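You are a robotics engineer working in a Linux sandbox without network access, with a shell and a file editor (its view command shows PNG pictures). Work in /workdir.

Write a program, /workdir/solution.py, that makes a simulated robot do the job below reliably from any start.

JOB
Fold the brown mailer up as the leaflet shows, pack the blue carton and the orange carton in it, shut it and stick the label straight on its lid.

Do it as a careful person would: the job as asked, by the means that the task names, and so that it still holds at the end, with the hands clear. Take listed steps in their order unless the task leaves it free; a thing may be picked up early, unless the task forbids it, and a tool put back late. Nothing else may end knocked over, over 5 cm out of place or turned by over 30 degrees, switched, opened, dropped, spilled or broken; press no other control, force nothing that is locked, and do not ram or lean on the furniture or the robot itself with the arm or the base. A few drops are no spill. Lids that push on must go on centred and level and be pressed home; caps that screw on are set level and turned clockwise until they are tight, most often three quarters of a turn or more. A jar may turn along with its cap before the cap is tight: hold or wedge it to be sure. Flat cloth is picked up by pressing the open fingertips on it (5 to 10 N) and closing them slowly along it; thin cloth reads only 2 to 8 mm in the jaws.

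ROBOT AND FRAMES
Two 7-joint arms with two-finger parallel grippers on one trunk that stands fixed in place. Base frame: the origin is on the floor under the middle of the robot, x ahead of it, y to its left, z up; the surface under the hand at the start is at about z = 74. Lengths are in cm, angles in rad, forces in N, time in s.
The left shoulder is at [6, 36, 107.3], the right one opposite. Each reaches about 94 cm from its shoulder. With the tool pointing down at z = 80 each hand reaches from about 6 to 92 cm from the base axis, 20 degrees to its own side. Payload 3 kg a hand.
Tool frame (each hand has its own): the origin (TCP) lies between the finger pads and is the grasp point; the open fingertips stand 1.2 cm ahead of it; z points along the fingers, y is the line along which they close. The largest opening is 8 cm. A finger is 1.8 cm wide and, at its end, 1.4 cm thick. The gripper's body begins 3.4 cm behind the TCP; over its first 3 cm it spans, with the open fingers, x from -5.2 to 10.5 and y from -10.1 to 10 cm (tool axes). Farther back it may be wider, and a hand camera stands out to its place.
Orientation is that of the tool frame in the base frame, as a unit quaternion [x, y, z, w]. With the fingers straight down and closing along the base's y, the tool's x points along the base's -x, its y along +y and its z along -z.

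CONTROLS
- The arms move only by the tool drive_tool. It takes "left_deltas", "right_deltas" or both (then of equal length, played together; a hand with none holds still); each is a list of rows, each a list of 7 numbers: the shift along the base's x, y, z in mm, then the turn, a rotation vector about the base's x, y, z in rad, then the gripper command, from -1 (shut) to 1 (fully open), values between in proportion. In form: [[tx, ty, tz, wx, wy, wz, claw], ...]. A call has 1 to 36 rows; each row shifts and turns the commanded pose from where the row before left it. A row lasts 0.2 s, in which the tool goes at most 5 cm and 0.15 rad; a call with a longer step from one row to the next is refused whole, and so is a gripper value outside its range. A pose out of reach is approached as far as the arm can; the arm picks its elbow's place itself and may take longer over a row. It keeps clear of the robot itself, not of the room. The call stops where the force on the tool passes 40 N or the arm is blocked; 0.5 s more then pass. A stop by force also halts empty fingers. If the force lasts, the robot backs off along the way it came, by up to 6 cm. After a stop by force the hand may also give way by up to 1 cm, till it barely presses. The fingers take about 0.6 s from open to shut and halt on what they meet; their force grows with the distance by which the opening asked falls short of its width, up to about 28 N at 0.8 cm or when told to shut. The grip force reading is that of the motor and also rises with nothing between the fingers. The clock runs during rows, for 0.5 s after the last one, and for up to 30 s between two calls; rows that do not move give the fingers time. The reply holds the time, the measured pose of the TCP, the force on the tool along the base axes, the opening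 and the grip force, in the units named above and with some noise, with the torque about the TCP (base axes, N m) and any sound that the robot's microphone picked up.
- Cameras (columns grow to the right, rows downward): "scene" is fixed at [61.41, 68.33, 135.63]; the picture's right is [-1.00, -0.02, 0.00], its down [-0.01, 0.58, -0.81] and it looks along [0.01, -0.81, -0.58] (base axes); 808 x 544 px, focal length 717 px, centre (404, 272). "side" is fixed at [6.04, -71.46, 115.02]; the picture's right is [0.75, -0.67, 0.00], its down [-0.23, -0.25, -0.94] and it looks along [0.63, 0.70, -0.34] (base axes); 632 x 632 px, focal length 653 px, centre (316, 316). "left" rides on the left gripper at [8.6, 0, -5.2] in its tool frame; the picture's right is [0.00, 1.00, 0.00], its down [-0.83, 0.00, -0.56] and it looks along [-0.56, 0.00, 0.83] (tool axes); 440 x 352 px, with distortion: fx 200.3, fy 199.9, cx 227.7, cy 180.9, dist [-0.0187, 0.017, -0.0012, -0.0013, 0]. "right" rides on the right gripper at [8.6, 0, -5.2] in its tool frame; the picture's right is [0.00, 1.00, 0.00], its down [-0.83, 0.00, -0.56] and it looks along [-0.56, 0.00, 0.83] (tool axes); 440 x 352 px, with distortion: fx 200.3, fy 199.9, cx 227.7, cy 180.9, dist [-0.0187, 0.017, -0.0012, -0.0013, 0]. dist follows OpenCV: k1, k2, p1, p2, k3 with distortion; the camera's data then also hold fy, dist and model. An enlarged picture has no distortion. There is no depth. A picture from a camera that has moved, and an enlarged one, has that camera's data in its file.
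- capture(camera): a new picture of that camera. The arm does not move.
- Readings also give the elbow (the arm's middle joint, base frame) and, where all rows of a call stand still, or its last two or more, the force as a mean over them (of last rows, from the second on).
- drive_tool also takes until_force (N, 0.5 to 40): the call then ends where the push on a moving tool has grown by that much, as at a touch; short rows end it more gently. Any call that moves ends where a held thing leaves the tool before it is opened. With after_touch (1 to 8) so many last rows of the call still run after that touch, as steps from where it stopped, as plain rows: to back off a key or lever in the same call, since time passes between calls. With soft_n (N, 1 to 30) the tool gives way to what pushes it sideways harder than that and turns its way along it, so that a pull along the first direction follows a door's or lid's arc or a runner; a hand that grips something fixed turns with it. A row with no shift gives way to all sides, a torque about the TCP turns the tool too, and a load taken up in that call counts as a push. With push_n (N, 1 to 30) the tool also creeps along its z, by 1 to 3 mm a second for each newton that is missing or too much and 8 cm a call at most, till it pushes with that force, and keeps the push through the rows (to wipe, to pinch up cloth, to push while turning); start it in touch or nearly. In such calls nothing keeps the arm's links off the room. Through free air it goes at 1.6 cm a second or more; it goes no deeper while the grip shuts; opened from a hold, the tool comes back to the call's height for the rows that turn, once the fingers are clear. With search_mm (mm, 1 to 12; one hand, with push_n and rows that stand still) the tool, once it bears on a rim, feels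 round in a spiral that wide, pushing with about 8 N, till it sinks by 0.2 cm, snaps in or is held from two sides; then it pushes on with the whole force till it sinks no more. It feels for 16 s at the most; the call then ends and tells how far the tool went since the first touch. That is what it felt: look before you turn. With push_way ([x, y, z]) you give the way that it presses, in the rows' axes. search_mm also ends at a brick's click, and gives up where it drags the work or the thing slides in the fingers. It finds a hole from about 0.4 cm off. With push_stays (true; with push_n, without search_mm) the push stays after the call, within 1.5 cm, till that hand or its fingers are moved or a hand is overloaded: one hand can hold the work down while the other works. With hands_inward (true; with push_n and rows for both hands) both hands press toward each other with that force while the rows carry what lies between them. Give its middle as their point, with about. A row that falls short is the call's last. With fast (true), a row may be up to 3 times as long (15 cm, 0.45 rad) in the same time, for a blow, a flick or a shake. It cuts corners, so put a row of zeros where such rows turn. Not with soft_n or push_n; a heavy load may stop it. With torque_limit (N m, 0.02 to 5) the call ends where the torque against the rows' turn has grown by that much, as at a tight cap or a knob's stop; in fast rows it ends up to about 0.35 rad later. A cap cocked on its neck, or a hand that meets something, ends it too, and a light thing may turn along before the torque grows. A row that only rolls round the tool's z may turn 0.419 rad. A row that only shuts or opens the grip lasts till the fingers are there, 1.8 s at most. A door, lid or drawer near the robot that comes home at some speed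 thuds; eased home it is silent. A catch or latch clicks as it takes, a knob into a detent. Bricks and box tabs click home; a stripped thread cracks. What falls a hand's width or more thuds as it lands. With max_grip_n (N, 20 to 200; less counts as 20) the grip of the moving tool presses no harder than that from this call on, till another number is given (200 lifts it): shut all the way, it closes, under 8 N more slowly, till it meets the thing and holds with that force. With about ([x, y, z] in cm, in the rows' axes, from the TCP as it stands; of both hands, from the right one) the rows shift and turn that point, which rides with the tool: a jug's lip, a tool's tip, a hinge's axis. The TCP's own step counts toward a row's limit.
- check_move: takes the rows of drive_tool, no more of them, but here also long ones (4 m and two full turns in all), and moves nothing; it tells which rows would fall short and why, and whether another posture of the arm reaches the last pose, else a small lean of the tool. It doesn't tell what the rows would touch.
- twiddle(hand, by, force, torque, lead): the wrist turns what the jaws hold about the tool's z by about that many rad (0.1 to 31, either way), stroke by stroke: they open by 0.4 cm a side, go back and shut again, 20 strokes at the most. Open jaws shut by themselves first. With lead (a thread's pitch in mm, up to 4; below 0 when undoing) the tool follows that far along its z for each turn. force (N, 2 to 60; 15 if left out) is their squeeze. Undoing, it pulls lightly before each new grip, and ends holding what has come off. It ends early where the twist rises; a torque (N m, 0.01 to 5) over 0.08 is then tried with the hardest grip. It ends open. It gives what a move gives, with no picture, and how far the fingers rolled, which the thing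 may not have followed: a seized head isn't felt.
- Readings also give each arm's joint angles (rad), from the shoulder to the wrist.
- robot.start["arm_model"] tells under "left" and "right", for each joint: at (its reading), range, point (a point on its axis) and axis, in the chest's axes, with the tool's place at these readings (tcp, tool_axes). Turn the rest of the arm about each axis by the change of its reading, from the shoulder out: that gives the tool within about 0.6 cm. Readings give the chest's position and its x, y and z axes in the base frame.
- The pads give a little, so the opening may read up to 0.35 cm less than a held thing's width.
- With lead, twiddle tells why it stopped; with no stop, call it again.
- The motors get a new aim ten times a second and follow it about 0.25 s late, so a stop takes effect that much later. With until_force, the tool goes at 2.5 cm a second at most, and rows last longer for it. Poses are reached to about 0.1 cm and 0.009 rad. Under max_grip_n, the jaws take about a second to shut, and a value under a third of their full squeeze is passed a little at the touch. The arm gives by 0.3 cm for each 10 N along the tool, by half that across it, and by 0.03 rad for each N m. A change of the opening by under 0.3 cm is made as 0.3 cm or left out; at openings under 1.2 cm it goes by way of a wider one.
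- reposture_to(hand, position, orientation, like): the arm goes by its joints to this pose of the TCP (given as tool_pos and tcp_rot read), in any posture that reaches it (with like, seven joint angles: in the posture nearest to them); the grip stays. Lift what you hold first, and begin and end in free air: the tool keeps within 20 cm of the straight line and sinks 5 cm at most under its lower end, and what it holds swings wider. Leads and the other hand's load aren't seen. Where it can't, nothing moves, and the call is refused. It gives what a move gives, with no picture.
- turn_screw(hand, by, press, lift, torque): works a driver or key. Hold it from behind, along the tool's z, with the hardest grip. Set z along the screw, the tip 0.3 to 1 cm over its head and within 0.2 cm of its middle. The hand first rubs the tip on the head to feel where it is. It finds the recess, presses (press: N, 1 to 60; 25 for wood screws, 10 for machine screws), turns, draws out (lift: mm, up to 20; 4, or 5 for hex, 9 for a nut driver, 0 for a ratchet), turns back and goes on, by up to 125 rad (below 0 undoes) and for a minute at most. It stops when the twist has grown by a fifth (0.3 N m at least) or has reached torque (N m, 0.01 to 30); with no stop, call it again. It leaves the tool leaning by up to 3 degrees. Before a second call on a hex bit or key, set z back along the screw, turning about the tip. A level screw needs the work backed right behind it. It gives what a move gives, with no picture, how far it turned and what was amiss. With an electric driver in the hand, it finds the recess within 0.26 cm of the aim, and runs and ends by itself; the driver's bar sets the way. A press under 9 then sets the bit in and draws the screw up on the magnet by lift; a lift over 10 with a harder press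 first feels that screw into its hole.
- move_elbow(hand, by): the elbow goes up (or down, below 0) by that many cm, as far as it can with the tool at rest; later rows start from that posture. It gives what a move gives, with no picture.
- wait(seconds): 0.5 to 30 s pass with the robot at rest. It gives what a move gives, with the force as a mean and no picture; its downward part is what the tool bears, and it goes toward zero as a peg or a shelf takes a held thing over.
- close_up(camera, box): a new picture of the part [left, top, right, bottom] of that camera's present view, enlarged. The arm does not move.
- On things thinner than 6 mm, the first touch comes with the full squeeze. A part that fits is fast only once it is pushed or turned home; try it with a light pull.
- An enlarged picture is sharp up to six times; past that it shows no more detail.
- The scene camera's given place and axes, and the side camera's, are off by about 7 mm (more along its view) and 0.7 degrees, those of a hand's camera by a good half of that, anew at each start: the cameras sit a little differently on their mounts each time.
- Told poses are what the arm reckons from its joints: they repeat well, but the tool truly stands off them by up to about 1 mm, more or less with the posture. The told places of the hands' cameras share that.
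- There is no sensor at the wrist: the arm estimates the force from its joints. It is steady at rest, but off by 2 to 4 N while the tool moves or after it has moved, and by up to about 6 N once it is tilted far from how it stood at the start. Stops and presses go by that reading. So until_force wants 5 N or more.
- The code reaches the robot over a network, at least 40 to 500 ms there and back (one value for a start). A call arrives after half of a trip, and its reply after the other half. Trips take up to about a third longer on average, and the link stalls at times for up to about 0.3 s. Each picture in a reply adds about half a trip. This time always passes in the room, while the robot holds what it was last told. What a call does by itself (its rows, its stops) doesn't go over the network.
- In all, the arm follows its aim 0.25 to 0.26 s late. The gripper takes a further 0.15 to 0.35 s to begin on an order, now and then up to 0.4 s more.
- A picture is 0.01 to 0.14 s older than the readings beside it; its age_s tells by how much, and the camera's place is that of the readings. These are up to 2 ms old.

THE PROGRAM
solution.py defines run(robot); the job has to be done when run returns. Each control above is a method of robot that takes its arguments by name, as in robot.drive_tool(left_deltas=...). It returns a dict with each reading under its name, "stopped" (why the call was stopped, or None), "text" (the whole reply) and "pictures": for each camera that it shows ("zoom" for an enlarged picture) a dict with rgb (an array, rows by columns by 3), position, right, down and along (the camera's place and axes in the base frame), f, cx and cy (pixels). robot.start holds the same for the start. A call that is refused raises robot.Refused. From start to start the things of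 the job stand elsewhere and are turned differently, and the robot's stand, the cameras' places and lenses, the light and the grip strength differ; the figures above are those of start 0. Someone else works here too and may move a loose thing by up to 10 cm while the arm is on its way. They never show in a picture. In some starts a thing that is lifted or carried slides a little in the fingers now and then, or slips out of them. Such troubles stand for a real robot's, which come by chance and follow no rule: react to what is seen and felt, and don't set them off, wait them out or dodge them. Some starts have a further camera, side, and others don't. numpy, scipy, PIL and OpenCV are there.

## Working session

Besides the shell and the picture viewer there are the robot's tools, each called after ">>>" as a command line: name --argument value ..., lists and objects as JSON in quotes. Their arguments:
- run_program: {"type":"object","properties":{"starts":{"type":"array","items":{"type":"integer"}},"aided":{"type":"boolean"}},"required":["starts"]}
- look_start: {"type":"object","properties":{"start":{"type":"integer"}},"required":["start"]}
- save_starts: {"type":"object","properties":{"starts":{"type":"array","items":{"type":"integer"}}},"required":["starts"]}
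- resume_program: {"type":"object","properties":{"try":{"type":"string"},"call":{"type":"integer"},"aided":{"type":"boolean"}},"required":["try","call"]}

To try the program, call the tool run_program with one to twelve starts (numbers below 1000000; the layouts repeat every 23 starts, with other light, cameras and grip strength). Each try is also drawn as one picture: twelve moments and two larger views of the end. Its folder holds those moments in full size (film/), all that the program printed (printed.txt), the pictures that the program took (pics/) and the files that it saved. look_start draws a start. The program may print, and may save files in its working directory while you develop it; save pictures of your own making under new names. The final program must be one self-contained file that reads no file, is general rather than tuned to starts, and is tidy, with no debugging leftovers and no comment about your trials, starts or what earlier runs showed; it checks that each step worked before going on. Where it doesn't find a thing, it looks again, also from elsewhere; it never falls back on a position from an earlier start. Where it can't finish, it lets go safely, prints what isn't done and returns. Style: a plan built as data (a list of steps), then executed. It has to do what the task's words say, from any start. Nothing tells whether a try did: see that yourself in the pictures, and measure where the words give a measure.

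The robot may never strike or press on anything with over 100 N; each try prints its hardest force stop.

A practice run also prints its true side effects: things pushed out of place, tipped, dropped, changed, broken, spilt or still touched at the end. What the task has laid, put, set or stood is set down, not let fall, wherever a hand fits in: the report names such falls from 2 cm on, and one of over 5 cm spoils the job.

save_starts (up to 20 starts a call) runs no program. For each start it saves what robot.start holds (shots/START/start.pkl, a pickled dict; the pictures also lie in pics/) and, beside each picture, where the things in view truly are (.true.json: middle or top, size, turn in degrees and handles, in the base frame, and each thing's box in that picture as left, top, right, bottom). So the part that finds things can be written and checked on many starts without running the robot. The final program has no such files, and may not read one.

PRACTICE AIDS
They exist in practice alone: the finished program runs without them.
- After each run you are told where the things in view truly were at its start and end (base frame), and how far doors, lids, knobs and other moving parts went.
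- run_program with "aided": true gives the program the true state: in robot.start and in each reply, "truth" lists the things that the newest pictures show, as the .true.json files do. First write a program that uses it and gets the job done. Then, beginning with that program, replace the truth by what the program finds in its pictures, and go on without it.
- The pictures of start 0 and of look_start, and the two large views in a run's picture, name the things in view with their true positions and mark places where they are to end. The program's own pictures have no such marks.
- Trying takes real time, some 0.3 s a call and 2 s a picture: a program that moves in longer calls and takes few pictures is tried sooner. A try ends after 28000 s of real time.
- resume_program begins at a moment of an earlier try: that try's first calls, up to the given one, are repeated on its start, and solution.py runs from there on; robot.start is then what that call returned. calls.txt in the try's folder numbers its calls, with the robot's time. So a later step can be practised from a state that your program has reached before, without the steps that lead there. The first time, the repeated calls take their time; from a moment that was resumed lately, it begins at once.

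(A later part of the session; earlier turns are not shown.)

>>> run_program --starts '[288,289,290,291,292,293,294,295,296,298,299,304]' --aided true

```text
start 288: the program ran to its end; ended at 777 s after 356 calls; force stops 0; side effects: none; picture: runs/088_start288/film.png
truly, at the start (base frame, cm): brown mailer middle [63.2, -8.9, 74.1], turned -123.0 degrees; blue carton middle [63.8, -46.4, 75.1], turned 111.0 degrees; brown mailer inside top [63.6, -9.1, 74.3], turned -123.0 degrees; orange carton middle [82.2, -33.6, 75.1], turned -30.0 degrees; label middle [72.2, 15.6, 81.5], turned -84.0 degrees; brown mailer left front ear middle [62.5, 4.5, 74.1], turned to -0.0 degrees (shut 90.0, open 0.0); label feeder middle [76.7, 16.1, 77.7], turned -84.0 degrees; brown mailer right inner wall middle [53.8, -23.6, 74.1], turned to 0.0 degrees (shut 90.0, open 0.0); brown mailer left inner wall middle [72.7, 5.7, 74.1], turned to 0.0 degrees (shut 90.0, open 0.0); brown mailer left wall top middle [71.1, 3.2, 74.1], turned to 0.0 degrees (shut 90.0, open 0.0); brown mailer right wall top middle [55.4, -21.1, 74.1], turned to 0.0 degrees (shut 90.0, open 0.0); brown mailer front wall middle [56.5, -4.6, 74.1], turned to 0.0 degrees (shut 90.0, open 0.0); brown mailer left outer wall middle [69.5, 0.7, 74.1], turned to -0.0 degrees (shut 90.0, open 0.0); brown mailer right back ear middle [64.0, -22.3, 74.1], turned to 0.0 degrees (shut 90.0, open 0.0); brown mailer right outer wall middle [57.0, -18.6, 74.1], turned to -0.0 degrees (shut 90.0, open 0.0); brown mailer right lid wing middle [71.5, -25.7, 74.1], turned to 0.0 degrees (shut 90.0, open 0.0)
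truly, at the end (base frame, cm): brown mailer middle [56.9, -4.9, 74.1], turned -91.0 degrees; blue carton middle [57.4, -0.7, 75.4], turned 89.0 degrees; brown mailer inside top [57.3, -4.9, 74.3], turned -91.0 degrees; orange carton middle [57.1, -7.3, 75.4], turned 90.0 degrees; label middle [57.1, -7.9, 79.4], turned -91.0 degrees; label feeder middle [76.7, 16.1, 77.7], turned -84.0 degrees; brown mailer left wall top middle [57.0, 3.7, 79.5], turned to 89.9 degrees (shut 90.0, open 0.0); brown mailer right wall top middle [56.8, -13.4, 79.5], turned to 90.5 degrees (shut 90.0, open 0.0); brown mailer left back ear middle [60.0, 3.6, 76.6], turned to 89.5 degrees (shut 90.0, open 0.0); brown mailer left outer wall middle [57.0, 4.0, 76.8], turned to 89.5 degrees (shut 90.0, open 0.0); brown mailer right back ear middle [59.8, -13.4, 76.6], turned to 89.5 degrees (shut 90.0, open 0.0); brown mailer right outer wall middle [56.8, -13.7, 76.8], turned to 89.5 degrees (shut 90.0, open 0.0); brown mailer left lid wing middle [57.1, 2.9, 77.3], turned to 88.8 degrees (shut 90.0, open 0.0); brown mailer left inner wall middle [57.0, 3.3, 76.9], turned to 89.4 degrees (shut 90.0, open 0.0); brown mailer right lid wing middle [56.9, -12.6, 77.3], turned to 88.8 degrees (shut 90.0, open 0.0); brown mailer right inner wall middle [56.8, -13.0, 76.8], turned to 88.8 degrees (shut 90.0, open 0.0)
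truly, parts that move: brown mailer left front ear turns from 90 (shut) to 0 (open) degrees: -0 at the start, -42.1 to 147 on the way, 89.5 at the end; brown mailer right inner wall turns from 90 (shut) to 0 (open) degrees: 0 at the start, 0 to 99.2 on the way, 88.8 at the end; brown mailer left inner wall turns from 90 (shut) to 0 (open) degrees: 0 at the start, 0 to 98.8 on the way, 89.4 at the end; brown mailer left wall top turns from 90 (shut) to 0 (open) degrees: 0 at the start, -0.5 to 99.1 on the way, 89.9 at the end; brown mailer right wall top turns from 90 (shut) to 0 (open) degrees: 0 at the start, -0.4 to 98.4 on the way, 90.5 at the end; brown mailer front wall turns from 90 (shut) to 0 (open) degrees: 0 at the start, -1 to 150.6 on the way, 89.3 at the end; brown mailer left outer wall turns from 90 (shut) to 0 (open) degrees: -0 at the start, -0 to 90.5 on the way, 89.5 at the end; brown mailer right back ear turns from 90 (shut) to 0 (open) degrees: 0 at the start, -46.7 to 150.7 on the way, 89.5 at the end
END

start 289: the program ran to its end; ended at 784 s after 374 calls; force stops 0; side effects: none; picture: runs/088_start289/film.png
truly, at the start (base frame, cm): brown mailer middle [66.5, -10.1, 74.1], turned 118.0 degrees; blue carton middle [54.3, -37.9, 75.1], turned -155.0 degrees; brown mailer inside top [66.2, -10.3, 74.3], turned 118.0 degrees; orange carton middle [70.1, -41.9, 75.1], turned 57.0 degrees; label middle [71.5, 21.4, 81.5], turned -89.0 degrees; brown mailer left lid wing middle [57.0, -26.2, 74.1], turned to 0.0 degrees (shut 90.0, open 0.0); brown mailer right inner wall middle [58.2, 5.2, 74.1], turned to 0.0 degrees (shut 90.0, open 0.0); brown mailer tuck flap middle [45.9, -21.3, 74.1], turned to -0.0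 degrees (shut 90.0, open 0.0); brown mailer right wall top middle [59.6, 2.6, 74.1], turned to 0.0 degrees (shut 90.0, open 0.0); brown mailer right outer wall middle [61.0, 0.0, 74.1], turned to -0.0 degrees (shut 90.0, open 0.0); brown mailer right back ear middle [54.4, -4.3, 74.1], turned to 0.0 degrees (shut 90.0, open 0.0); brown mailer lid middle [52.5, -17.7, 74.1], turned to -0.0 degrees (shut 90.0, open 0.0); brown mailer left back ear middle [64.7, -23.4, 74.1], turned to 0.0 degrees (shut 90.0, open 0.0); brown mailer right front ear middle [68.3, 3.2, 74.1], turned to -0.0 degrees (shut 90.0, open 0.0); brown mailer right lid wing middle [47.8, -9.3, 74.1], turned to 0.0 degrees (shut 90.0, open 0.0); label feeder middle [76.0, 21.5, 77.7], turned -89.0 degrees
truly, at the end (base frame, cm): brown mailer middle [56.4, -5.0, 74.1], turned -90.0 degrees; blue carton middle [56.6, -0.9, 75.4], turned 90.0 degrees; brown mailer inside top [56.8, -5.0, 74.3], turned -90.0 degrees; orange carton middle [56.8, -7.5, 75.4], turned 90.0 degrees; label middle [57.3, -8.1, 79.4], turned -89.0 degrees; label feeder middle [76.0, 21.5, 77.7], turned -89.0 degrees; brown mailer left wall top middle [56.4, 3.5, 79.5], turned to 89.2 degrees (shut 90.0, open 0.0); brown mailer right wall top middle [56.3, -13.5, 79.5], turned to 89.7 degrees (shut 90.0, open 0.0); brown mailer left back ear middle [59.4, 3.5, 76.6], turned to 89.5 degrees (shut 90.0, open 0.0); brown mailer right back ear middle [59.3, -13.5, 76.6], turned to 89.5 degrees (shut 90.0, open 0.0); brown mailer left outer wall middle [56.4, 3.9, 76.8], turned to 89.5 degrees (shut 90.0, open 0.0); brown mailer right outer wall middle [56.3, -13.8, 76.8], turned to 89.5 degrees (shut 90.0, open 0.0); brown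 mailer left lid wing middle [56.5, 2.8, 77.3], turned to 88.8 degrees (shut 90.0, open 0.0); brown mailer left inner wall middle [56.4, 3.2, 76.9], turned to 90.1 degrees (shut 90.0, open 0.0); brown mailer right lid wing middle [56.4, -12.7, 77.3], turned to 88.8 degrees (shut 90.0, open 0.0); brown mailer right inner wall middle [56.3, -13.1, 76.9], turned to 89.5 degrees (shut 90.0, open 0.0)
truly, parts that move: brown mailer left lid wing turns from 90 (shut) to 0 (open) degrees: 0 at the start, -0.1 to 157.7 on the way, 88.8 at the end; brown mailer right inner wall turns from 90 (shut) to 0 (open) degrees: 0 at the start, -1.2 to 98.5 on the way, 89.5 at the end; brown mailer tuck flap turns from 90 (shut) to 0 (open) degrees: -0 at the start, -0 to 102.9 on the way, 88 at the end; brown mailer right wall top turns from 90 (shut) to 0 (open) degrees: 0 at the start, -1.2 to 98.4 on the way, 89.7 at the end; brown mailer right outer wall turns from 90 (shut) to 0 (open) degrees: -0 at the start, -1 to 90.5 on the way, 89.5 at the end; brown mailer right back ear turns from 90 (shut) to 0 (open) degrees: 0 at the start, -46.5 to 151.7 on the way, 89.5 at the end; brown mailer lid turns from 90 (shut) to 0 (open) degrees: -0 at the start, -20 to 91.5 on the way, 91.5 at the end; brown mailer left back ear turns from 90 (shut) to 0 (open) degrees: 0 at the start, -46.5 to 151.5 on the way, 89.5 at the end
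END

start 290: the program ran to its end; ended at 850 s after 362 calls; force stops 0; side effects: none; picture: runs/088_start290/film.png
truly, at the start (base frame, cm): brown mailer middle [66.9, 2.6, 74.1], turned 152.0 degrees; blue carton middle [72.2, -27.0, 75.1], turned -17.0 degrees; brown mailer inside top [66.7, 2.2, 74.3], turned 152.0 degrees; orange carton middle [56.8, -29.2, 75.1], turned -69.0 degrees; label middle [68.5, 27.0, 81.5], turned -58.0 degrees; brown mailer right front ear middle [61.0, 14.7, 74.1], turned to -0.0 degrees (shut 90.0, open 0.0); brown mailer right wall top middle [54.1, 9.4, 74.1], turned to 0.0 degrees (shut 90.0, open 0.0); brown mailer right outer wall middle [56.7, 8.0, 74.1], turned to -0.0 degrees (shut 90.0, open 0.0); brown mailer right inner wall middle [51.5, 10.8, 74.1], turned to 0.0 degrees (shut 90.0, open 0.0); brown mailer front wall middle [70.6, 9.7, 74.1], turned to 0.0 degrees (shut 90.0, open 0.0); brown mailer right back ear middle [53.6, 0.7, 74.1], turned to 0.0 degrees (shut 90.0, open 0.0); label feeder middle [72.3, 29.5, 77.7], turned -58.0 degrees; brown mailer back wall middle [63.1, -4.5, 74.1], turned to -0.0 degrees (shut 90.0, open 0.0); brown mailer tuck flap middle [55.8, -18.1, 74.1], turned to -0.0 degrees (shut 90.0, open 0.0); brown mailer right lid wing middle [50.8, -7.1, 74.1], turned to 0.0 degrees (shut 90.0, open 0.0); brown mailer left front ear middle [80.2, 4.5, 74.1], turned to -0.0 degrees (shut 90.0, open 0.0)
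truly, at the end (base frame, cm): brown mailer middle [56.8, -5.1, 74.1], turned -91.0 degrees; blue carton middle [57.4, -0.7, 75.4], turned -91.0 degrees; brown mailer inside top [57.2, -5.1, 74.3], turned -91.0 degrees; orange carton middle [57.3, -7.6, 75.4], turned -91.0 degrees; label middle [58.6, -8.4, 79.5], turned -95.0 degrees; label feeder middle [72.3, 29.4, 77.7], turned -58.0 degrees; brown mailer left wall top middle [56.9, 3.4, 79.5], turned to 89.6 degrees (shut 90.0, open 0.0); brown mailer right wall top middle [56.7, -13.6, 79.5], turned to 89.8 degrees (shut 90.0, open 0.0); brown mailer left back ear middle [59.9, 3.4, 76.6], turned to 89.5 degrees (shut 90.0, open 0.0); brown mailer right back ear middle [59.7, -13.6, 76.6], turned to 89.5 degrees (shut 90.0, open 0.0); brown mailer left outer wall middle [56.9, 3.8, 76.8], turned to 89.5 degrees (shut 90.0, open 0.0); brown mailer right outer wall middle [56.7, -13.9, 76.8], turned to 89.5 degrees (shut 90.0, open 0.0); brown mailer left lid wing middle [56.9, 2.7, 77.3], turned to 88.8 degrees (shut 90.0, open 0.0); brown mailer left inner wall middle [56.9, 3.1, 76.9], turned to 89.6 degrees (shut 90.0, open 0.0); brown mailer right lid wing middle [56.7, -12.8, 77.3], turned to 88.8 degrees (shut 90.0, open 0.0); brown mailer right inner wall middle [56.7, -13.2, 76.9], turned to 89.5 degrees (shut 90.0, open 0.0)
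truly, parts that move: brown mailer right front ear turns from 90 (shut) to 0 (open) degrees: -0 at the start, -30.8 to 145.2 on the way, 89.5 at the end; brown mailer right wall top turns from 90 (shut) to 0 (open) degrees: 0 at the start, -0.8 to 98.5 on the way, 89.8 at the end; brown mailer right outer wall turns from 90 (shut) to 0 (open) degrees: -0 at the start, -1.6 to 90.5 on the way, 89.5 at the end; brown mailer right inner wall turns from 90 (shut) to 0 (open) degrees: 0 at the start, -0.7 to 98.1 on the way, 89.5 at the end; brown mailer front wall turns from 90 (shut) to 0 (open) degrees: 0 at the start, -0.3 to 147.7 on the way, 89.4 at the end; brown mailer right back ear turns from 90 (shut) to 0 (open) degrees: 0 at the start, -44.3 to 150.3 on the way, 89.5 at the end; brown mailer back wall turns from 90 (shut) to 0 (open) degrees: -0 at the start, -0 to 152.3 on the way, 91 at the end; brown mailer tuck flap turns from 90 (shut) to 0 (open) degrees: -0 at the start, -0 to 102.8 on the way, 88 at the end
END

start 291: the program ran to its end; ended at 783 s after 362 calls; force stops 0; side effects: none; picture: runs/088_start291/film.png
truly, at the start (base frame, cm): brown mailer middle [61.4, 11.4, 74.1], turned -163.0 degrees; blue carton middle [48.6, -24.6, 75.1], turned 69.0 degrees; brown mailer inside top [61.5, 11.1, 74.3], turned -163.0 degrees; orange carton middle [60.5, -28.7, 75.1], turned 91.0 degrees; label middle [51.9, 32.8, 81.5], turned -68.0 degrees; label feeder middle [56.2, 34.5, 77.7], turned -68.0 degrees; brown mailer right front ear middle [48.7, 15.8, 74.1], turned to -0.0 degrees (shut 90.0, open 0.0); brown mailer right lid wing middle [57.0, -6.8, 74.1], turned to 0.0 degrees (shut 90.0, open 0.0); brown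 mailer front wall middle [59.0, 19.1, 74.1], turned to 0.0 degrees (shut 90.0, open 0.0); brown mailer tuck flap middle [68.4, -11.0, 74.1], turned to -0.0 degrees (shut 90.0, open 0.0); brown mailer right outer wall middle [50.5, 8.0, 74.1], turned to -0.0 degrees (shut 90.0, open 0.0); brown mailer right wall top middle [47.6, 7.1, 74.1], turned to 0.0 degrees (shut 90.0, open 0.0); brown mailer lid middle [66.2, -3.8, 74.1], turned to -0.0 degrees (shut 90.0, open 0.0); brown mailer right inner wall middle [44.8, 6.2, 74.1], turned to 0.0 degrees (shut 90.0, open 0.0); brown mailer right back ear middle [53.4, 0.6, 74.1], turned to 0.0 degrees (shut 90.0, open 0.0); brown mailer left front ear middle [69.4, 22.2, 74.1], turned to -0.0 degrees (shut 90.0, open 0.0)
truly, at the end (base frame, cm): blue carton middle [58.0, -2.4, 75.4], turned 94.0 degrees; orange carton middle [58.3, -8.4, 75.4], turned 93.0 degrees; label middle [57.2, -8.7, 79.4], turned -86.0 degrees; brown mailer right wall top middle [58.3, -14.2, 79.5], turned to 89.7 degrees (shut 90.0, open 0.0); brown mailer left wall top middle [57.3, 2.8, 79.5], turned to 89.7 degrees (shut 90.0, open 0.0); brown mailer right outer wall middle [58.3, -14.5, 76.8], turned to 89.5 degrees (shut 90.0, open 0.0); brown mailer right lid wing middle [58.3, -13.4, 77.3], turned to 88.8 degrees (shut 90.0, open 0.0); brown mailer right inner wall middle [58.3, -13.8, 76.9], turned to 89.5 degrees (shut 90.0, open 0.0); label feeder middle [56.2, 34.5, 77.7], turned -68.0 degrees; brown mailer left outer wall middle [57.3, 3.1, 76.8], turned to 89.5 degrees (shut 90.0, open 0.0); brown mailer left lid wing middle [57.4, 2.0, 77.3], turned to 88.8 degrees (shut 90.0, open 0.0); brown mailer left inner wall middle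 [57.4, 2.4, 76.9], turned to 89.5 degrees (shut 90.0, open 0.0); brown mailer lid middle [57.9, -5.7, 79.2], turned to 91.5 degrees (shut 90.0, open 0.0); brown mailer back wall middle [63.2, -5.4, 76.8], turned to 91.0 degrees (shut 90.0, open 0.0); brown mailer tuck flap middle [52.7, -6.0, 76.7], turned to 88.0 degrees (shut 90.0, open 0.0); brown mailer front wall middle [52.4, -6.0, 76.8], turned to 89.3 degrees (shut 90.0, open 0.0)
truly, parts that move: brown mailer right front ear turns from 90 (shut) to 0 (open) degrees: -0 at the start, -29.7 to 154.2 on the way, 89.5 at the end; brown mailer right lid wing turns from 90 (shut) to 0 (open) degrees: 0 at the start, -10.7 to 151.2 on the way, 88.8 at the end; brown mailer front wall turns from 90 (shut) to 0 (open) degrees: 0 at the start, -0.1 to 147.4 on the way, 89.3 at the end; brown mailer tuck flap turns from 90 (shut) to 0 (open) degrees: -0 at the start, -0 to 102.8 on the way, 88 at the end; brown mailer right outer wall turns from 90 (shut) to 0 (open) degrees: -0 at the start, -0.1 to 90.5 on the way, 89.5 at the end; brown mailer right wall top turns from 90 (shut) to 0 (open) degrees: 0 at the start, -0.3 to 99.2 on the way, 89.7 at the end; brown mailer lid turns from 90 (shut) to 0 (open) degrees: -0 at the start, -20.3 to 91.5 on the way, 91.5 at the end; brown mailer right inner wall turns from 90 (shut) to 0 (open) degrees: 0 at the start, -0.1 to 99.2 on the way, 89.5 at the end
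END

start 292: the program ran to its end; ended at 855 s after 430 calls; force stops 2, the hardest at 40 N; side effects: none; picture: runs/088_start292/film.png
truly, at the start (base frame, cm): brown mailer middle [60.3, -10.8, 74.1], turned 34.0 degrees; blue carton middle [71.2, -26.8, 75.1], turned -76.0 degrees; brown mailer inside top [60.1, -10.5, 74.3], turned 34.0 degrees; orange carton middle [52.9, -33.4, 75.1], turned -158.0 degrees; label middle [50.4, 23.8, 81.5], turned -70.0 degrees; brown mailer left front ear middle [55.8, -23.5, 74.1], turned to -0.0 degrees (shut 90.0, open 0.0); label feeder middle [54.7, 25.4, 77.7], turned -70.0 degrees; brown mailer right lid wing middle [59.3, 7.8, 74.1], turned to 0.0 degrees (shut 90.0, open 0.0); brown mailer left inner wall middle [45.9, -20.6, 74.1], turned to 0.0 degrees (shut 90.0, open 0.0); brown mailer left wall top middle [48.3, -19.0, 74.1], turned to 0.0 degrees (shut 90.0, open 0.0); brown mailer left outer wall middle [50.8, -17.3, 74.1], turned to -0.0 degrees (shut 90.0, open 0.0); brown mailer lid middle [51.4, 2.4, 74.1], turned to -0.0 degrees (shut 90.0, open 0.0); brown mailer tuck flap middle [47.2, 8.6, 74.1], turned to -0.0 degrees (shut 90.0, open 0.0); brown mailer right back ear middle [64.8, 1.8, 74.1], turned to 0.0 degrees (shut 90.0, open 0.0); brown mailer front wall middle [64.8, -17.5, 74.1], turned to 0.0 degrees (shut 90.0, open 0.0); brown mailer back wall middle [55.8, -4.2, 74.1], turned to -0.0 degrees (shut 90.0, open 0.0)
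truly, at the end (base frame, cm): brown mailer middle [56.9, -5.0, 74.1], turned -90.0 degrees; blue carton middle [57.2, -1.1, 75.4], turned -91.0 degrees; orange carton middle [57.2, -7.6, 75.4], turned -91.0 degrees; label middle [56.1, -8.2, 79.4], turned -89.0 degrees; label feeder middle [54.6, 25.4, 77.7], turned -70.0 degrees; brown mailer right wall top middle [56.9, -13.5, 79.5], turned to 89.6 degrees (shut 90.0, open 0.0); brown mailer left wall top middle [56.8, 3.5, 79.5], turned to 88.8 degrees (shut 90.0, open 0.0); brown mailer left back ear middle [59.8, 3.5, 76.6], turned to 89.5 degrees (shut 90.0, open 0.0); brown mailer right back ear middle [59.9, -13.5, 76.6], turned to 89.5 degrees (shut 90.0, open 0.0); brown mailer right outer wall middle [56.9, -13.9, 76.8], turned to 89.5 degrees (shut 90.0, open 0.0); brown mailer left outer wall middle [56.8, 3.8, 76.8], turned to 89.5 degrees (shut 90.0, open 0.0); brown mailer left lid wing middle [56.8, 2.7, 77.3], turned to 88.8 degrees (shut 90.0, open 0.0); brown mailer right inner wall middle [56.9, -13.2, 76.9], turned to 89.6 degrees (shut 90.0, open 0.0); brown mailer left inner wall middle [56.8, 3.1, 76.9], turned to 90.4 degrees (shut 90.0, open 0.0); brown mailer right front ear middle [53.9, -13.6, 76.7], turned to 89.5 degrees (shut 90.0, open 0.0); brown mailer left front ear middle [53.7, 3.5, 76.7], turned to 89.5 degrees (shut 90.0, open 0.0)
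truly, parts that move: brown mailer left front ear turns from 90 (shut) to 0 (open) degrees: -0 at the start, -28 to 149.8 on the way, 89.5 at the end; brown mailer right lid wing turns from 90 (shut) to 0 (open) degrees: 0 at the start, -10.8 to 152.3 on the way, 88.8 at the end; brown mailer left inner wall turns from 90 (shut) to 0 (open) degrees: 0 at the start, 0 to 107.2 on the way, 90.4 at the end; brown mailer left wall top turns from 90 (shut) to 0 (open) degrees: 0 at the start, -0.6 to 98.2 on the way, 88.8 at the end; brown mailer left outer wall turns from 90 (shut) to 0 (open) degrees: -0 at the start, -0.1 to 90.5 on the way, 89.5 at the end; brown mailer lid turns from 90 (shut) to 0 (open) degrees: -0 at the start, -20.2 to 91.5 on the way, 91.5 at the end; brown mailer tuck flap turns from 90 (shut) to 0 (open) degrees: -0 at the start, -0.5 to 102.9 on the way, 88 at the end; brown mailer right back ear turns from 90 (shut) to 0 (open) degrees: 0 at the start, -47.4 to 148.9 on the way, 89.5 at the end
END

start 293: the program ran to its end; ended at 842 s after 383 calls; force stops 0; side effects: none; picture: runs/088_start293/film.png
truly, at the start (base frame, cm): brown mailer middle [66.9, 11.1, 74.1], turned -148.0 degrees; blue carton middle [58.9, -31.4, 75.1], turned -41.0 degrees; brown mailer inside top [67.2, 10.7, 74.3], turned -148.0 degrees; orange carton middle [59.4, -13.3, 75.1], turned 109.0 degrees; label middle [76.5, 32.0, 81.5], turned -88.0 degrees; brown mailer right front ear middle [53.6, 12.1, 74.1], turned to -0.0 degrees (shut 90.0, open 0.0); brown mailer front wall middle [62.7, 17.9, 74.1], turned to 0.0 degrees (shut 90.0, open 0.0); brown mailer right lid wing middle [67.2, -7.6, 74.1], turned to 0.0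 degrees (shut 90.0, open 0.0); brown mailer right outer wall middle [57.2, 5.0, 74.1], turned to -0.0 degrees (shut 90.0, open 0.0); brown mailer right wall top middle [54.6, 3.5, 74.1], turned to 0.0 degrees (shut 90.0, open 0.0); brown mailer right inner wall middle [52.1, 1.9, 74.1], turned to 0.0 degrees (shut 90.0, open 0.0); brown mailer right back ear middle [61.9, -1.4, 74.1], turned to 0.0 degrees (shut 90.0, open 0.0); brown mailer tuck flap middle [79.3, -8.9, 74.1], turned to -0.0 degrees (shut 90.0, open 0.0); brown mailer lid middle [75.3, -2.5, 74.1], turned to -0.0 degrees (shut 90.0, open 0.0); brown mailer left front ear middle [72.0, 23.5, 74.1], turned to -0.0 degrees (shut 90.0, open 0.0); brown mailer back wall middle [71.2, 4.2, 74.1], turned to -0.0 degrees (shut 90.0, open 0.0)
truly, at the end (base frame, cm): brown mailer middle [58.1, 5.9, 74.1], turned -91.0 degrees; blue carton middle [58.3, 9.8, 75.4], turned -91.0 degrees; brown mailer inside top [58.5, 5.9, 74.3], turned -91.0 degrees; orange carton middle [58.2, 3.4, 75.4], turned 88.0 degrees; label middle [57.7, 2.8, 79.4], turned -91.0 degrees; brown mailer left wall top middle [58.2, 14.4, 79.5], turned to 89.3 degrees (shut 90.0, open 0.0); brown mailer right wall top middle [57.9, -2.7, 79.5], turned to 89.5 degrees (shut 90.0, open 0.0); brown mailer left back ear middle [61.2, 14.3, 76.6], turned to 89.5 degrees (shut 90.0, open 0.0); brown mailer left outer wall middle [58.2, 14.7, 76.8], turned to 89.5 degrees (shut 90.0, open 0.0); brown mailer right back ear middle [60.9, -2.7, 76.6], turned to 89.5 degrees (shut 90.0, open 0.0); brown mailer right outer wall middle [57.9, -3.0, 76.8], turned to 89.5 degrees (shut 90.0, open 0.0); brown mailer left lid wing middle [58.2, 13.6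, 77.3], turned to 88.8 degrees (shut 90.0, open 0.0); brown mailer left inner wall middle [58.2, 14.0, 76.9], turned to 90.0 degrees (shut 90.0, open 0.0); brown mailer right lid wing middle [58.0, -1.9, 77.3], turned to 88.8 degrees (shut 90.0, open 0.0); brown mailer right inner wall middle [57.9, -2.3, 76.9], turned to 89.7 degrees (shut 90.0, open 0.0); brown mailer left front ear middle [55.1, 14.4, 76.7], turned to 89.5 degrees (shut 90.0, open 0.0)
truly, parts that move: brown mailer right front ear turns from 90 (shut) to 0 (open) degrees: -0 at the start, -27.9 to 145.4 on the way, 89.5 at the end; brown mailer front wall turns from 90 (shut) to 0 (open) degrees: 0 at the start, -0.1 to 146.6 on the way, 89.3 at the end; brown mailer right lid wing turns from 90 (shut) to 0 (open) degrees: 0 at the start, -10.9 to 152.5 on the way, 88.8 at the end; brown mailer right outer wall turns from 90 (shut) to 0 (open) degrees: -0 at the start, -1.2 to 90.5 on the way, 89.5 at the end; brown mailer right wall top turns from 90 (shut) to 0 (open) degrees: 0 at the start, -0.4 to 98.9 on the way, 89.5 at the end; brown mailer right inner wall turns from 90 (shut) to 0 (open) degrees: 0 at the start, 0 to 99.4 on the way, 89.7 at the end; brown mailer right back ear turns from 90 (shut) to 0 (open) degrees: 0 at the start, -45.6 to 148.5 on the way, 89.5 at the end; brown mailer tuck flap turns from 90 (shut) to 0 (open) degrees: -0 at the start, -0.3 to 102.5 on the way, 88 at the end
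END

start 294: the program ran to its end; ended at 795 s after 401 calls; force stops 5, the hardest at 40 N; side effects: none; picture: runs/088_start294/film.png
truly, at the start (base frame, cm): brown mailer middle [67.5, 5.0, 74.1], turned 158.0 degrees; blue carton middle [67.7, -26.9, 75.1], turned -151.0 degrees; brown mailer inside top [67.4, 4.6, 74.3], turned 158.0 degrees; orange carton middle [82.9, -19.1, 75.1], turned -167.0 degrees; label middle [87.8, 42.0, 81.5], turned -114.0 degrees; brown mailer tuck flap middle [58.7, -16.8, 74.1], turned to -0.0 degrees (shut 90.0, open 0.0); brown mailer right lid wing middle [52.6, -6.3, 74.1], turned to 0.0 degrees (shut 90.0, open 0.0); brown mailer lid middle [61.5, -9.8, 74.1], turned to -0.0 degrees (shut 90.0, open 0.0); brown mailer right back ear middle [54.5, 1.7, 74.1], turned to 0.0 degrees (shut 90.0, open 0.0); brown mailer back wall middle [64.5, -2.5, 74.1], turned to -0.0 degrees (shut 90.0, open 0.0); brown mailer left lid wing middle [70.4, -13.5, 74.1], turned to 0.0 degrees (shut 90.0, open 0.0); brown mailer right inner wall middle [51.4, 11.5, 74.1], turned to -0.0 degrees (shut 90.0, open 0.0); brown mailer left back ear middle [74.6, -6.4, 74.1], turned to 0.0 degrees (shut 90.0, open 0.0); brown mailer right outer wall middle [56.9, 9.3, 74.1], turned to -0.0 degrees (shut 90.0, open 0.0); brown mailer right front ear middle [60.5, 16.4, 74.1], turned to -0.0 degrees (shut 90.0, open 0.0); brown mailer right wall top middle [54.1, 10.4, 74.1], turned to -0.0 degrees (shut 90.0, open 0.0)
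truly, at the end (base frame, cm): label middle [59.4, 5.3, 79.4], turned -92.0 degrees; brown mailer left wall top middle [60.3, 16.8, 79.5], turned to 89.7 degrees (shut 90.0, open 0.0); brown mailer right wall top middle [59.8, -0.3, 79.5], turned to 89.6 degrees (shut 90.0, open 0.0); brown mailer left outer wall middle [60.4, 17.1, 76.8], turned to 89.5 degrees (shut 90.0, open 0.0); brown mailer left lid wing middle [60.4, 16.0, 77.3], turned to 88.8 degrees (shut 90.0, open 0.0); brown mailer left inner wall middle [60.3, 16.4, 76.9], turned to 89.6 degrees (shut 90.0, open 0.0); brown mailer right outer wall middle [59.8, -0.6, 76.8], turned to 89.5 degrees (shut 90.0, open 0.0); brown mailer right inner wall middle [59.8, 0.1, 76.9], turned to 89.7 degrees (shut 90.0, open 0.0); brown mailer lid middle [60.1, 8.2, 79.2], turned to 91.5 degrees (shut 90.0, open 0.0); brown mailer back wall middle [65.4, 8.1, 76.8], turned to 91.0 degrees (shut 90.0, open 0.0); brown mailer front wall middle [54.6, 8.4, 76.8], turned to 89.3 degrees (shut 90.0, open 0.0); label feeder middle [91.9, 40.2, 77.7], turned -114.0 degrees; brake ring middle [90.5, -45.7, 74.5], turned -90.0 degrees
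truly, parts that move: brown mailer tuck flap turns from 90 (shut) to 0 (open) degrees: -0 at the start, -0.5 to 102.7 on the way, 88 at the end; brown mailer right lid wing turns from 90 (shut) to 0 (open) degrees: 0 at the start, -11.1 to 154.6 on the way, 88.8 at the end; brown mailer lid turns from 90 (shut) to 0 (open) degrees: -0 at the start, -20.7 to 91.5 on the way, 91.5 at the end; brown mailer right back ear turns from 90 (shut) to 0 (open) degrees: 0 at the start, -40.6 to 149.3 on the way, 89.5 at the end; brown mailer back wall turns from 90 (shut) to 0 (open) degrees: -0 at the start, -0.3 to 151.5 on the way, 91 at the end; brown mailer left lid wing turns from 90 (shut) to 0 (open) degrees: 0 at the start, 0 to 153.9 on the way, 88.8 at the end; brown mailer right inner wall turns from 90 (shut) to 0 (open) degrees: -0 at the start, -0.4 to 99.1 on the way, 89.7 at the end; brown mailer left back ear turns from 90 (shut) to 0 (open) degrees: 0 at the start, -40.6 to 149.6 on the way, 89.5 at the end
END

start 295: the program ran to its end; ended at 766 s after 359 calls; force stops 0; side effects: none; picture: runs/088_start295/film.png
truly, at the start (base frame, cm): brown mailer middle [58.1, -18.9, 74.1], turned -23.0 degrees; blue carton middle [52.2, -37.7, 75.1], turned 80.0 degrees; brown mailer inside top [58.2, -18.5, 74.3], turned -23.0 degrees; orange carton middle [76.6, -37.8, 75.1], turned 46.0 degrees; label middle [49.9, 9.9, 81.5], turned -65.0 degrees; label feeder middle [54.0, 11.8, 77.7], turned -65.0 degrees; brown mailer left lid wing middle [55.4, -0.4, 74.1], turned to 0.0 degrees (shut 90.0, open 0.0); brown mailer left back ear middle [51.1, -7.4, 74.1], turned to 0.0 degrees (shut 90.0, open 0.0); brown mailer front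 wall middle [55.0, -26.3, 74.1], turned to 0.0 degrees (shut 90.0, open 0.0); brown mailer left front ear middle [45.0, -22.0, 74.1], turned to -0.0 degrees (shut 90.0, open 0.0); brown mailer tuck flap middle [67.1, 2.8, 74.1], turned to -0.0 degrees (shut 90.0, open 0.0); brown mailer lid middle [64.2, -4.2, 74.1], turned to -0.0 degrees (shut 90.0, open 0.0); brown mailer left inner wall middle [42.0, -12.2, 74.1], turned to 0.0 degrees (shut 90.0, open 0.0); brown mailer left wall top middle [44.7, -13.3, 74.1], turned to 0.0 degrees (shut 90.0, open 0.0); brown mailer right front ear middle [65.0, -30.4, 74.1], turned to -0.0 degrees (shut 90.0, open 0.0); brown mailer left outer wall middle [47.4, -14.4, 74.1], turned to -0.0 degrees (shut 90.0, open 0.0)
truly, at the end (base frame, cm): brown mailer middle [57.1, -9.0, 74.1], turned -91.0 degrees; blue carton middle [57.6, -4.9, 75.4], turned 88.0 degrees; brown mailer inside top [57.5, -9.0, 74.3], turned -91.0 degrees; orange carton middle [57.2, -11.5, 75.4], turned 90.0 degrees; label middle [57.0, -12.1, 79.4], turned -91.0 degrees; label feeder middle [54.0, 11.8, 77.7], turned -65.0 degrees; brown mailer left wall top middle [57.3, -0.5, 79.5], turned to 90.3 degrees (shut 90.0, open 0.0); brown mailer right wall top middle [56.9, -17.5, 79.5], turned to 90.2 degrees (shut 90.0, open 0.0); brown mailer left back ear middle [60.3, -0.6, 76.6], turned to 89.5 degrees (shut 90.0, open 0.0); brown mailer left outer wall middle [57.3, -0.2, 76.8], turned to 89.5 degrees (shut 90.0, open 0.0); brown mailer right back ear middle [59.9, -17.6, 76.6], turned to 89.5 degrees (shut 90.0, open 0.0); brown mailer right outer wall middle [56.9, -17.9, 76.8], turned to 89.5 degrees (shut 90.0, open 0.0); brown mailer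 left lid wing middle [57.3, -1.3, 77.3], turned to 88.8 degrees (shut 90.0, open 0.0); brown mailer left inner wall middle [57.3, -0.9, 76.8], turned to 88.9 degrees (shut 90.0, open 0.0); brown mailer right lid wing middle [57.0, -16.8, 77.3], turned to 88.8 degrees (shut 90.0, open 0.0); brown mailer right inner wall middle [56.9, -17.2, 76.8], turned to 89.0 degrees (shut 90.0, open 0.0)
truly, parts that move: brown mailer left lid wing turns from 90 (shut) to 0 (open) degrees: 0 at the start, 0 to 154.9 on the way, 88.8 at the end; brown mailer left back ear turns from 90 (shut) to 0 (open) degrees: 0 at the start, -45.4 to 152.4 on the way, 89.5 at the end; brown mailer front wall turns from 90 (shut) to 0 (open) degrees: 0 at the start, -0.1 to 148.7 on the way, 89.4 at the end; brown mailer left front ear turns from 90 (shut) to 0 (open) degrees: -0 at the start, -35.7 to 147.7 on the way, 89.5 at the end; brown mailer tuck flap turns from 90 (shut) to 0 (open) degrees: -0 at the start, -0 to 102.9 on the way, 88 at the end; brown mailer lid turns from 90 (shut) to 0 (open) degrees: -0 at the start, -20.4 to 91.5 on the way, 91.5 at the end; brown mailer left inner wall turns from 90 (shut) to 0 (open) degrees: 0 at the start, -0.1 to 99.9 on the way, 88.9 at the end; brown mailer left wall top turns from 90 (shut) to 0 (open) degrees: 0 at the start, -0.6 to 99.2 on the way, 90.3 at the end
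END

start 296: the program ran to its end; ended at 816 s after 365 calls; force stops 1, the hardest at 40 N; side effects: none; picture: runs/088_start296/film.png
truly, at the start (base frame, cm): brown mailer middle [65.1, 11.4, 74.1], turned -172.0 degrees; blue carton middle [64.4, -39.7, 75.1], turned 129.0 degrees; brown mailer inside top [65.1, 11.0, 74.3], turned -172.0 degrees; orange carton middle [69.6, -29.4, 75.1], turned 2.0 degrees; label middle [60.0, 31.5, 81.5], turned -106.0 degrees; brown mailer right front ear middle [53.2, 17.7, 74.1], turned to -0.0 degrees (shut 90.0, open 0.0); brown mailer front wall middle [63.9, 19.4, 74.1], turned to 0.0 degrees (shut 90.0, open 0.0); label feeder middle [64.3, 30.3, 77.7], turned -106.0 degrees; brown mailer right outer wall middle [53.7, 9.8, 74.1], turned to -0.0 degrees (shut 90.0, open 0.0); brown mailer right wall top middle [50.7, 9.4, 74.1], turned to 0.0 degrees (shut 90.0, open 0.0); brown mailer right inner wall middle [47.8, 9.0, 74.1], turned to 0.0 degrees (shut 90.0, open 0.0); brown mailer right back ear middle [55.4, 2.1, 74.1], turned to 0.0 degrees (shut 90.0, open 0.0); brown mailer back wall middle [66.2, 3.4, 74.1], turned to -0.0 degrees (shut 90.0, open 0.0); brown mailer left front ear middle [74.7, 20.8, 74.1], turned to -0.0 degrees (shut 90.0, open 0.0); brown mailer left outer wall middle [76.4, 13.1, 74.1], turned to -0.0 degrees (shut 90.0, open 0.0); brown mailer left wall top middle [79.4, 13.5, 74.1], turned to 0.0 degrees (shut 90.0, open 0.0)
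truly, at the end (base frame, cm): brown mailer middle [56.7, -4.9, 74.1], turned -91.0 degrees; brown mailer inside top [57.1, -4.9, 74.3], turned -91.0 degrees; label middle [57.0, -7.8, 79.4], turned -90.0 degrees; label feeder middle [64.3, 30.3, 77.7], turned -106.0 degrees; brown mailer left wall top middle [56.8, 3.6, 79.5], turned to 90.0 degrees (shut 90.0, open 0.0); brown mailer right wall top middle [56.6, -13.4, 79.5], turned to 89.9 degrees (shut 90.0, open 0.0); brown mailer left outer wall middle [56.8, 4.0, 76.8], turned to 89.5 degrees (shut 90.0, open 0.0); brown mailer right outer wall middle [56.6, -13.7, 76.8], turned to 89.5 degrees (shut 90.0, open 0.0); brown mailer left lid wing middle [56.9, 2.9, 77.3], turned to 88.8 degrees (shut 90.0, open 0.0); brown mailer left inner wall middle [56.8, 3.3, 76.9], turned to 89.3 degrees (shut 90.0, open 0.0); brown mailer right lid wing middle [56.7, -12.6, 77.3], turned to 88.8 degrees (shut 90.0, open 0.0); brown mailer right inner wall middle [56.6, -13.0, 76.9], turned to 89.3 degrees (shut 90.0, open 0.0); brown mailer lid middle [56.8, -4.9, 79.2], turned to 91.5 degrees (shut 90.0, open 0.0); brown mailer back wall middle [62.1, -4.9, 76.8], turned to 91.0 degrees (shut 90.0, open 0.0); brown mailer tuck flap middle [51.6, -4.8, 76.7], turned to 88.0 degrees (shut 90.0, open 0.0); brown mailer front wall middle [51.3, -4.8, 76.8], turned to 89.4 degrees (shut 90.0, open 0.0)
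truly, parts that move: brown mailer right front ear turns from 90 (shut) to 0 (open) degrees: -0 at the start, -62.1 to 143.2 on the way, 89.5 at the end; brown mailer front wall turns from 90 (shut) to 0 (open) degrees: 0 at the start, 0 to 156.3 on the way, 89.4 at the end; brown mailer right outer wall turns from 90 (shut) to 0 (open) degrees: -0 at the start, -1.4 to 90.5 on the way, 89.5 at the end; brown mailer right wall top turns from 90 (shut) to 0 (open) degrees: 0 at the start, -0.5 to 98.6 on the way, 89.9 at the end; brown mailer right inner wall turns from 90 (shut) to 0 (open) degrees: 0 at the start, -0.1 to 99.4 on the way, 89.3 at the end; brown mailer right back ear turns from 90 (shut) to 0 (open) degrees: 0 at the start, -45.9 to 152.6 on the way, 89.5 at the end; brown mailer back wall turns from 90 (shut) to 0 (open) degrees: -0 at the start, -0.2 to 152.8 on the way, 91 at the end; brown mailer left front ear turns from 90 (shut) to 0 (open) degrees: -0 at the start, -62.1 to 144.7 on the way, 89.5 at the end
GAVE UP stick the label on the robot refused: it found no way there; nothing moved

start 298: the program ran to its end; ended at 790 s after 339 calls; force stops 2, the hardest at 40 N; side effects: none; picture: runs/088_start298/film.png
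truly, at the start (base frame, cm): brown mailer middle [67.6, -6.8, 74.1], turned 44.0 degrees; blue carton middle [75.2, -34.5, 75.1], turned -40.0 degrees; brown mailer inside top [67.3, -6.5, 74.3], turned 44.0 degrees; orange carton middle [55.2, -30.7, 75.1], turned 101.0 degrees; label middle [77.2, 30.5, 81.5], turned -93.0 degrees; brown mailer tuck flap middle [51.3, 10.1, 74.1], turned to -0.0 degrees (shut 90.0, open 0.0); brown mailer right lid wing middle [63.3, 11.5, 74.1], turned to 0.0 degrees (shut 90.0, open 0.0); brown mailer lid middle [56.5, 4.7, 74.1], turned to -0.0 degrees (shut 90.0, open 0.0); brown mailer left inner wall middle [55.1, -18.9, 74.1], turned to 0.0 degrees (shut 90.0, open 0.0); brown mailer left wall top middle [57.2, -16.9, 74.1], turned to 0.0 degrees (shut 90.0, open 0.0); brown mailer right back ear middle [69.9, 6.5, 74.1], turned to 0.0 degrees (shut 90.0, open 0.0); brown mailer back wall middle [62.0, -1.0, 74.1], turned to -0.0 degrees (shut 90.0, open 0.0); brown mailer left lid wing middle [49.5, -2.0, 74.1], turned to 0.0 degrees (shut 90.0, open 0.0); brown mailer left outer wall middle [59.4, -14.8, 74.1], turned to -0.0 degrees (shut 90.0, open 0.0); brown mailer left front ear middle [65.4, -20.0, 74.1], turned to -0.0 degrees (shut 90.0, open 0.0); brown mailer left back ear middle [54.3, -8.7, 74.1], turned to 0.0 degrees (shut 90.0, open 0.0)
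truly, at the end (base frame, cm): label middle [56.1, 5.0, 79.4], turned -90.0 degrees; brown mailer left wall top middle [57.0, 16.6, 79.5], turned to 90.4 degrees (shut 90.0, open 0.0); brown mailer right wall top middle [56.8, -0.4, 79.5], turned to 89.7 degrees (shut 90.0, open 0.0); brown mailer left outer wall middle [57.0, 16.9, 76.8], turned to 89.5 degrees (shut 90.0, open 0.0); brown mailer right outer wall middle [56.8, -0.8, 76.8], turned to 89.5 degrees (shut 90.0, open 0.0); brown mailer left lid wing middle [57.0, 15.8, 77.3], turned to 88.8 degrees (shut 90.0, open 0.0); brown mailer left inner wall middle [57.0, 16.2, 76.8], turned to 88.8 degrees (shut 90.0, open 0.0); brown mailer right lid wing middle [56.8, 0.4, 77.3], turned to 88.8 degrees (shut 90.0, open 0.0); brown mailer right inner wall middle [56.8, 0.0, 76.9], turned to 89.5 degrees (shut 90.0, open 0.0); label feeder middle [81.8, 30.2, 77.7], turned -93.0 degrees; brown mailer lid middle [56.9, 8.1, 79.2], turned to 91.4 degrees (shut 90.0, open 0.0); brown mailer back wall middle [62.2, 8.0, 76.8], turned to 91.1 degrees (shut 90.0, open 0.0); brown mailer front wall middle [51.5, 8.2, 76.8], turned to 89.4 degrees (shut 90.0, open 0.0); leaflet middle [101.7, -4.2, 87.3], turned -90.0 degrees; brake ring middle [80.5, -50.7, 74.5], turned -90.0 degrees
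truly, parts that move: brown mailer tuck flap turns from 90 (shut) to 0 (open) degrees: -0 at the start, -0 to 103 on the way, 88.1 at the end; brown mailer right lid wing turns from 90 (shut) to 0 (open) degrees: 0 at the start, -10.2 to 154.1 on the way, 88.8 at the end; brown mailer lid turns from 90 (shut) to 0 (open) degrees: -0 at the start, -20.6 to 91.5 on the way, 91.4 at the end; brown mailer left inner wall turns from 90 (shut) to 0 (open) degrees: 0 at the start, -0.9 to 99.4 on the way, 88.8 at the end; brown mailer left wall top turns from 90 (shut) to 0 (open) degrees: 0 at the start, -0.9 to 98.4 on the way, 90.4 at the end; brown mailer right back ear turns from 90 (shut) to 0 (open) degrees: 0 at the start, -40.9 to 148.7 on the way, 89.5 at the end; brown mailer back wall turns from 90 (shut) to 0 (open) degrees: -0 at the start, -0.1 to 151.5 on the way, 91.1 at the end; brown mailer left lid wing turns from 90 (shut) to 0 (open) degrees: 0 at the start, 0 to 152.5 on the way, 88.8 at the end
END

start 299: the program ran to its end; ended at 872 s after 418 calls; force stops 1, the hardest at 54 N; side effects: none; picture: runs/088_start299/film.png
truly, at the start (base frame, cm): brown mailer middle [59.4, -3.4, 74.1], turned -157.0 degrees; blue carton middle [61.6, -42.1, 75.1], turned 76.0 degrees; brown mailer inside top [59.6, -3.8, 74.3], turned -157.0 degrees; orange carton middle [51.9, -35.4, 75.1], turned 75.0 degrees; label middle [69.2, 24.1, 81.5], turned -77.0 degrees; brown mailer right lid wing middle [56.7, -21.9, 74.1], turned to 0.0 degrees (shut 90.0, open 0.0); brown mailer tuck flap middle [68.5, -25.0, 74.1], turned to -0.0 degrees (shut 90.0, open 0.0); label feeder middle [73.6, 25.2, 77.7], turned -77.0 degrees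; brown mailer left front ear middle [66.3, 8.1, 74.1], turned to -0.0 degrees (shut 90.0, open 0.0); brown mailer front wall middle [56.3, 4.0, 74.1], turned to 0.0 degrees (shut 90.0, open 0.0); brown mailer lid middle [65.6, -18.1, 74.1], turned to -0.0 degrees (shut 90.0, open 0.0); brown mailer right back ear middle [52.5, -14.9, 74.1], turned to 0.0 degrees (shut 90.0, open 0.0); brown mailer left outer wall middle [70.0, 1.1, 74.1], turned to -0.0 degrees (shut 90.0, open 0.0); brown mailer right front ear middle [46.3, -0.3, 74.1], turned to -0.0 degrees (shut 90.0, open 0.0); brown mailer left wall top middle [72.8, 2.2, 74.1], turned to 0.0 degrees (shut 90.0, open 0.0); brown mailer left inner wall middle [75.5, 3.3, 74.1], turned to 0.0 degrees (shut 90.0, open 0.0)
truly, at the end (base frame, cm): brown mailer middle [56.3, -5.2, 74.1], turned -91.0 degrees; blue carton middle [56.8, -1.9, 75.4], turned 88.0 degrees; brown mailer inside top [56.7, -5.2, 74.3], turned -91.0 degrees; orange carton middle [56.7, -7.6, 75.4], turned 89.0 degrees; label middle [56.4, -8.2, 79.4], turned -90.0 degrees; label feeder middle [73.6, 25.2, 77.7], turned -77.0 degrees; brown mailer left wall top middle [56.4, 3.4, 79.5], turned to 89.7 degrees (shut 90.0, open 0.0); brown mailer right wall top middle [56.2, -13.7, 79.5], turned to 90.1 degrees (shut 90.0, open 0.0); brown mailer left outer wall middle [56.4, 3.7, 76.8], turned to 89.5 degrees (shut 90.0, open 0.0); brown mailer right outer wall middle [56.2, -14.0, 76.8], turned to 89.5 degrees (shut 90.0, open 0.0); brown mailer left lid wing middle [56.4, 2.6, 77.3], turned to 88.8 degrees (shut 90.0, open 0.0); brown mailer left inner wall middle [56.4, 3.0, 76.9], turned to 89.5 degrees (shut 90.0, open 0.0); brown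 mailer right lid wing middle [56.2, -12.9, 77.3], turned to 88.8 degrees (shut 90.0, open 0.0); brown mailer right inner wall middle [56.2, -13.3, 76.8], turned to 89.2 degrees (shut 90.0, open 0.0); brown mailer lid middle [56.3, -5.2, 79.2], turned to 91.5 degrees (shut 90.0, open 0.0); brown mailer back wall middle [61.6, -5.2, 76.8], turned to 91.0 degrees (shut 90.0, open 0.0)
truly, parts that move: brown mailer right lid wing turns from 90 (shut) to 0 (open) degrees: 0 at the start, -10.7 to 151.6 on the way, 88.8 at the end; brown mailer tuck flap turns from 90 (shut) to 0 (open) degrees: -0 at the start, -0 to 102.9 on the way, 88 at the end; brown mailer left front ear turns from 90 (shut) to 0 (open) degrees: -0 at the start, -32.5 to 147.7 on the way, 89.5 at the end; brown mailer front wall turns from 90 (shut) to 0 (open) degrees: 0 at the start, -0.9 to 148 on the way, 89.4 at the end; brown mailer lid turns from 90 (shut) to 0 (open) degrees: -0 at the start, -20.1 to 91.5 on the way, 91.5 at the end; brown mailer right back ear turns from 90 (shut) to 0 (open) degrees: 0 at the start, -44.1 to 150.2 on the way, 89.5 at the end; brown mailer left outer wall turns from 90 (shut) to 0 (open) degrees: -0 at the start, -0 to 90.5 on the way, 89.5 at the end; brown mailer right front ear turns from 90 (shut) to 0 (open) degrees: -0 at the start, -32.5 to 146.2 on the way, 89.5 at the end
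END

start 304: the program ran to its end; ended at 781 s after 364 calls; force stops 1, the hardest at 43 N; side effects: none; picture: runs/088_start304/film.png
truly, at the start (base frame, cm): brown mailer middle [61.5, -18.7, 74.1], turned -90.0 degrees; blue carton middle [87.7, -40.8, 75.1], turned -156.0 degrees; brown mailer inside top [61.9, -18.7, 74.3], turned -90.0 degrees; orange carton middle [70.3, -44.8, 75.1], turned -93.0 degrees; label middle [59.9, 14.6, 81.5], turned -105.0 degrees; label feeder middle [64.3, 13.4, 77.7], turned -105.0 degrees; brown mailer left inner wall middle [61.3, -1.3, 74.1], turned to 0.0 degrees (shut 90.0, open 0.0); brown mailer left wall top middle [61.4, -4.2, 74.1], turned to 0.0 degrees (shut 90.0, open 0.0); brown mailer left outer wall middle [61.4, -7.2, 74.1], turned to -0.0 degrees (shut 90.0, open 0.0); brown mailer left back ear middle [69.3, -7.8, 74.1], turned to 0.0 degrees (shut 90.0, open 0.0); brown mailer left front ear middle [53.5, -7.9, 74.1], turned to -0.0 degrees (shut 90.0, open 0.0); brown mailer left lid wing middle [77.4, -9.0, 74.1], turned to 0.0 degrees (shut 90.0, open 0.0); brown mailer right inner wall middle [61.6, -36.1, 74.1], turned to 0.0 degrees (shut 90.0, open 0.0); brown mailer right wall top middle [61.6, -33.2, 74.1], turned to 0.0 degrees (shut 90.0, open 0.0); brown mailer right front ear middle [53.6, -29.6, 74.1], turned to -0.0 degrees (shut 90.0, open 0.0); brown mailer right outer wall middle [61.5, -30.2, 74.1], turned to -0.0 degrees (shut 90.0, open 0.0)
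truly, at the end (base frame, cm): brown mailer middle [56.5, -5.0, 74.1], turned -91.0 degrees; blue carton middle [57.1, -0.9, 75.4], turned 88.0 degrees; brown mailer inside top [56.9, -5.0, 74.3], turned -91.0 degrees; label middle [56.5, -8.2, 79.4], turned -91.0 degrees; label feeder middle [64.2, 13.4, 77.7], turned -105.0 degrees; brown mailer left wall top middle [56.7, 3.5, 79.5], turned to 89.9 degrees (shut 90.0, open 0.0); brown mailer right wall top middle [56.3, -13.5, 79.5], turned to 89.9 degrees (shut 90.0, open 0.0); brown mailer left back ear middle [59.7, 3.5, 76.6], turned to 89.5 degrees (shut 90.0, open 0.0); brown mailer left outer wall middle [56.8, 3.9, 76.8], turned to 89.5 degrees (shut 90.0, open 0.0); brown mailer right back ear middle [59.4, -13.6, 76.6], turned to 89.5 degrees (shut 90.0, open 0.0); brown mailer left lid wing middle [56.8, 2.8, 77.3], turned to 88.8 degrees (shut 90.0, open 0.0); brown mailer left inner wall middle [56.7, 3.2, 76.9], turned to 89.4 degrees (shut 90.0, open 0.0); brown mailer right outer wall middle [56.3, -13.8, 76.8], turned to 89.5 degrees (shut 90.0, open 0.0); brown mailer right lid wing middle [56.4, -12.7, 77.3], turned to 88.8 degrees (shut 90.0, open 0.0); brown mailer right inner wall middle [56.4, -13.1, 76.9], turned to 89.3 degrees (shut 90.0, open 0.0); brown mailer lid middle [56.6, -5.0, 79.2], turned to 91.5 degrees (shut 90.0, open 0.0)
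truly, parts that move: brown mailer left inner wall turns from 90 (shut) to 0 (open) degrees: 0 at the start, 0 to 98.6 on the way, 89.4 at the end; brown mailer left wall top turns from 90 (shut) to 0 (open) degrees: 0 at the start, -0.5 to 98.3 on the way, 89.9 at the end; brown mailer left outer wall turns from 90 (shut) to 0 (open) degrees: -0 at the start, -0.1 to 90.6 on the way, 89.5 at the end; brown mailer left back ear turns from 90 (shut) to 0 (open) degrees: 0 at the start, -49.7 to 149.3 on the way, 89.5 at the end; brown mailer left front ear turns from 90 (shut) to 0 (open) degrees: -0 at the start, -31.1 to 148.2 on the way, 89.5 at the end; brown mailer left lid wing turns from 90 (shut) to 0 (open) degrees: 0 at the start, 0 to 151.8 on the way, 88.8 at the end; brown mailer right inner wall turns from 90 (shut) to 0 (open) degrees: 0 at the start, 0 to 100.7 on the way, 89.3 at the end; brown mailer right wall top turns from 90 (shut) to 0 (open) degrees: 0 at the start, -0.4 to 99.3 on the way, 89.9 at the end
END
```

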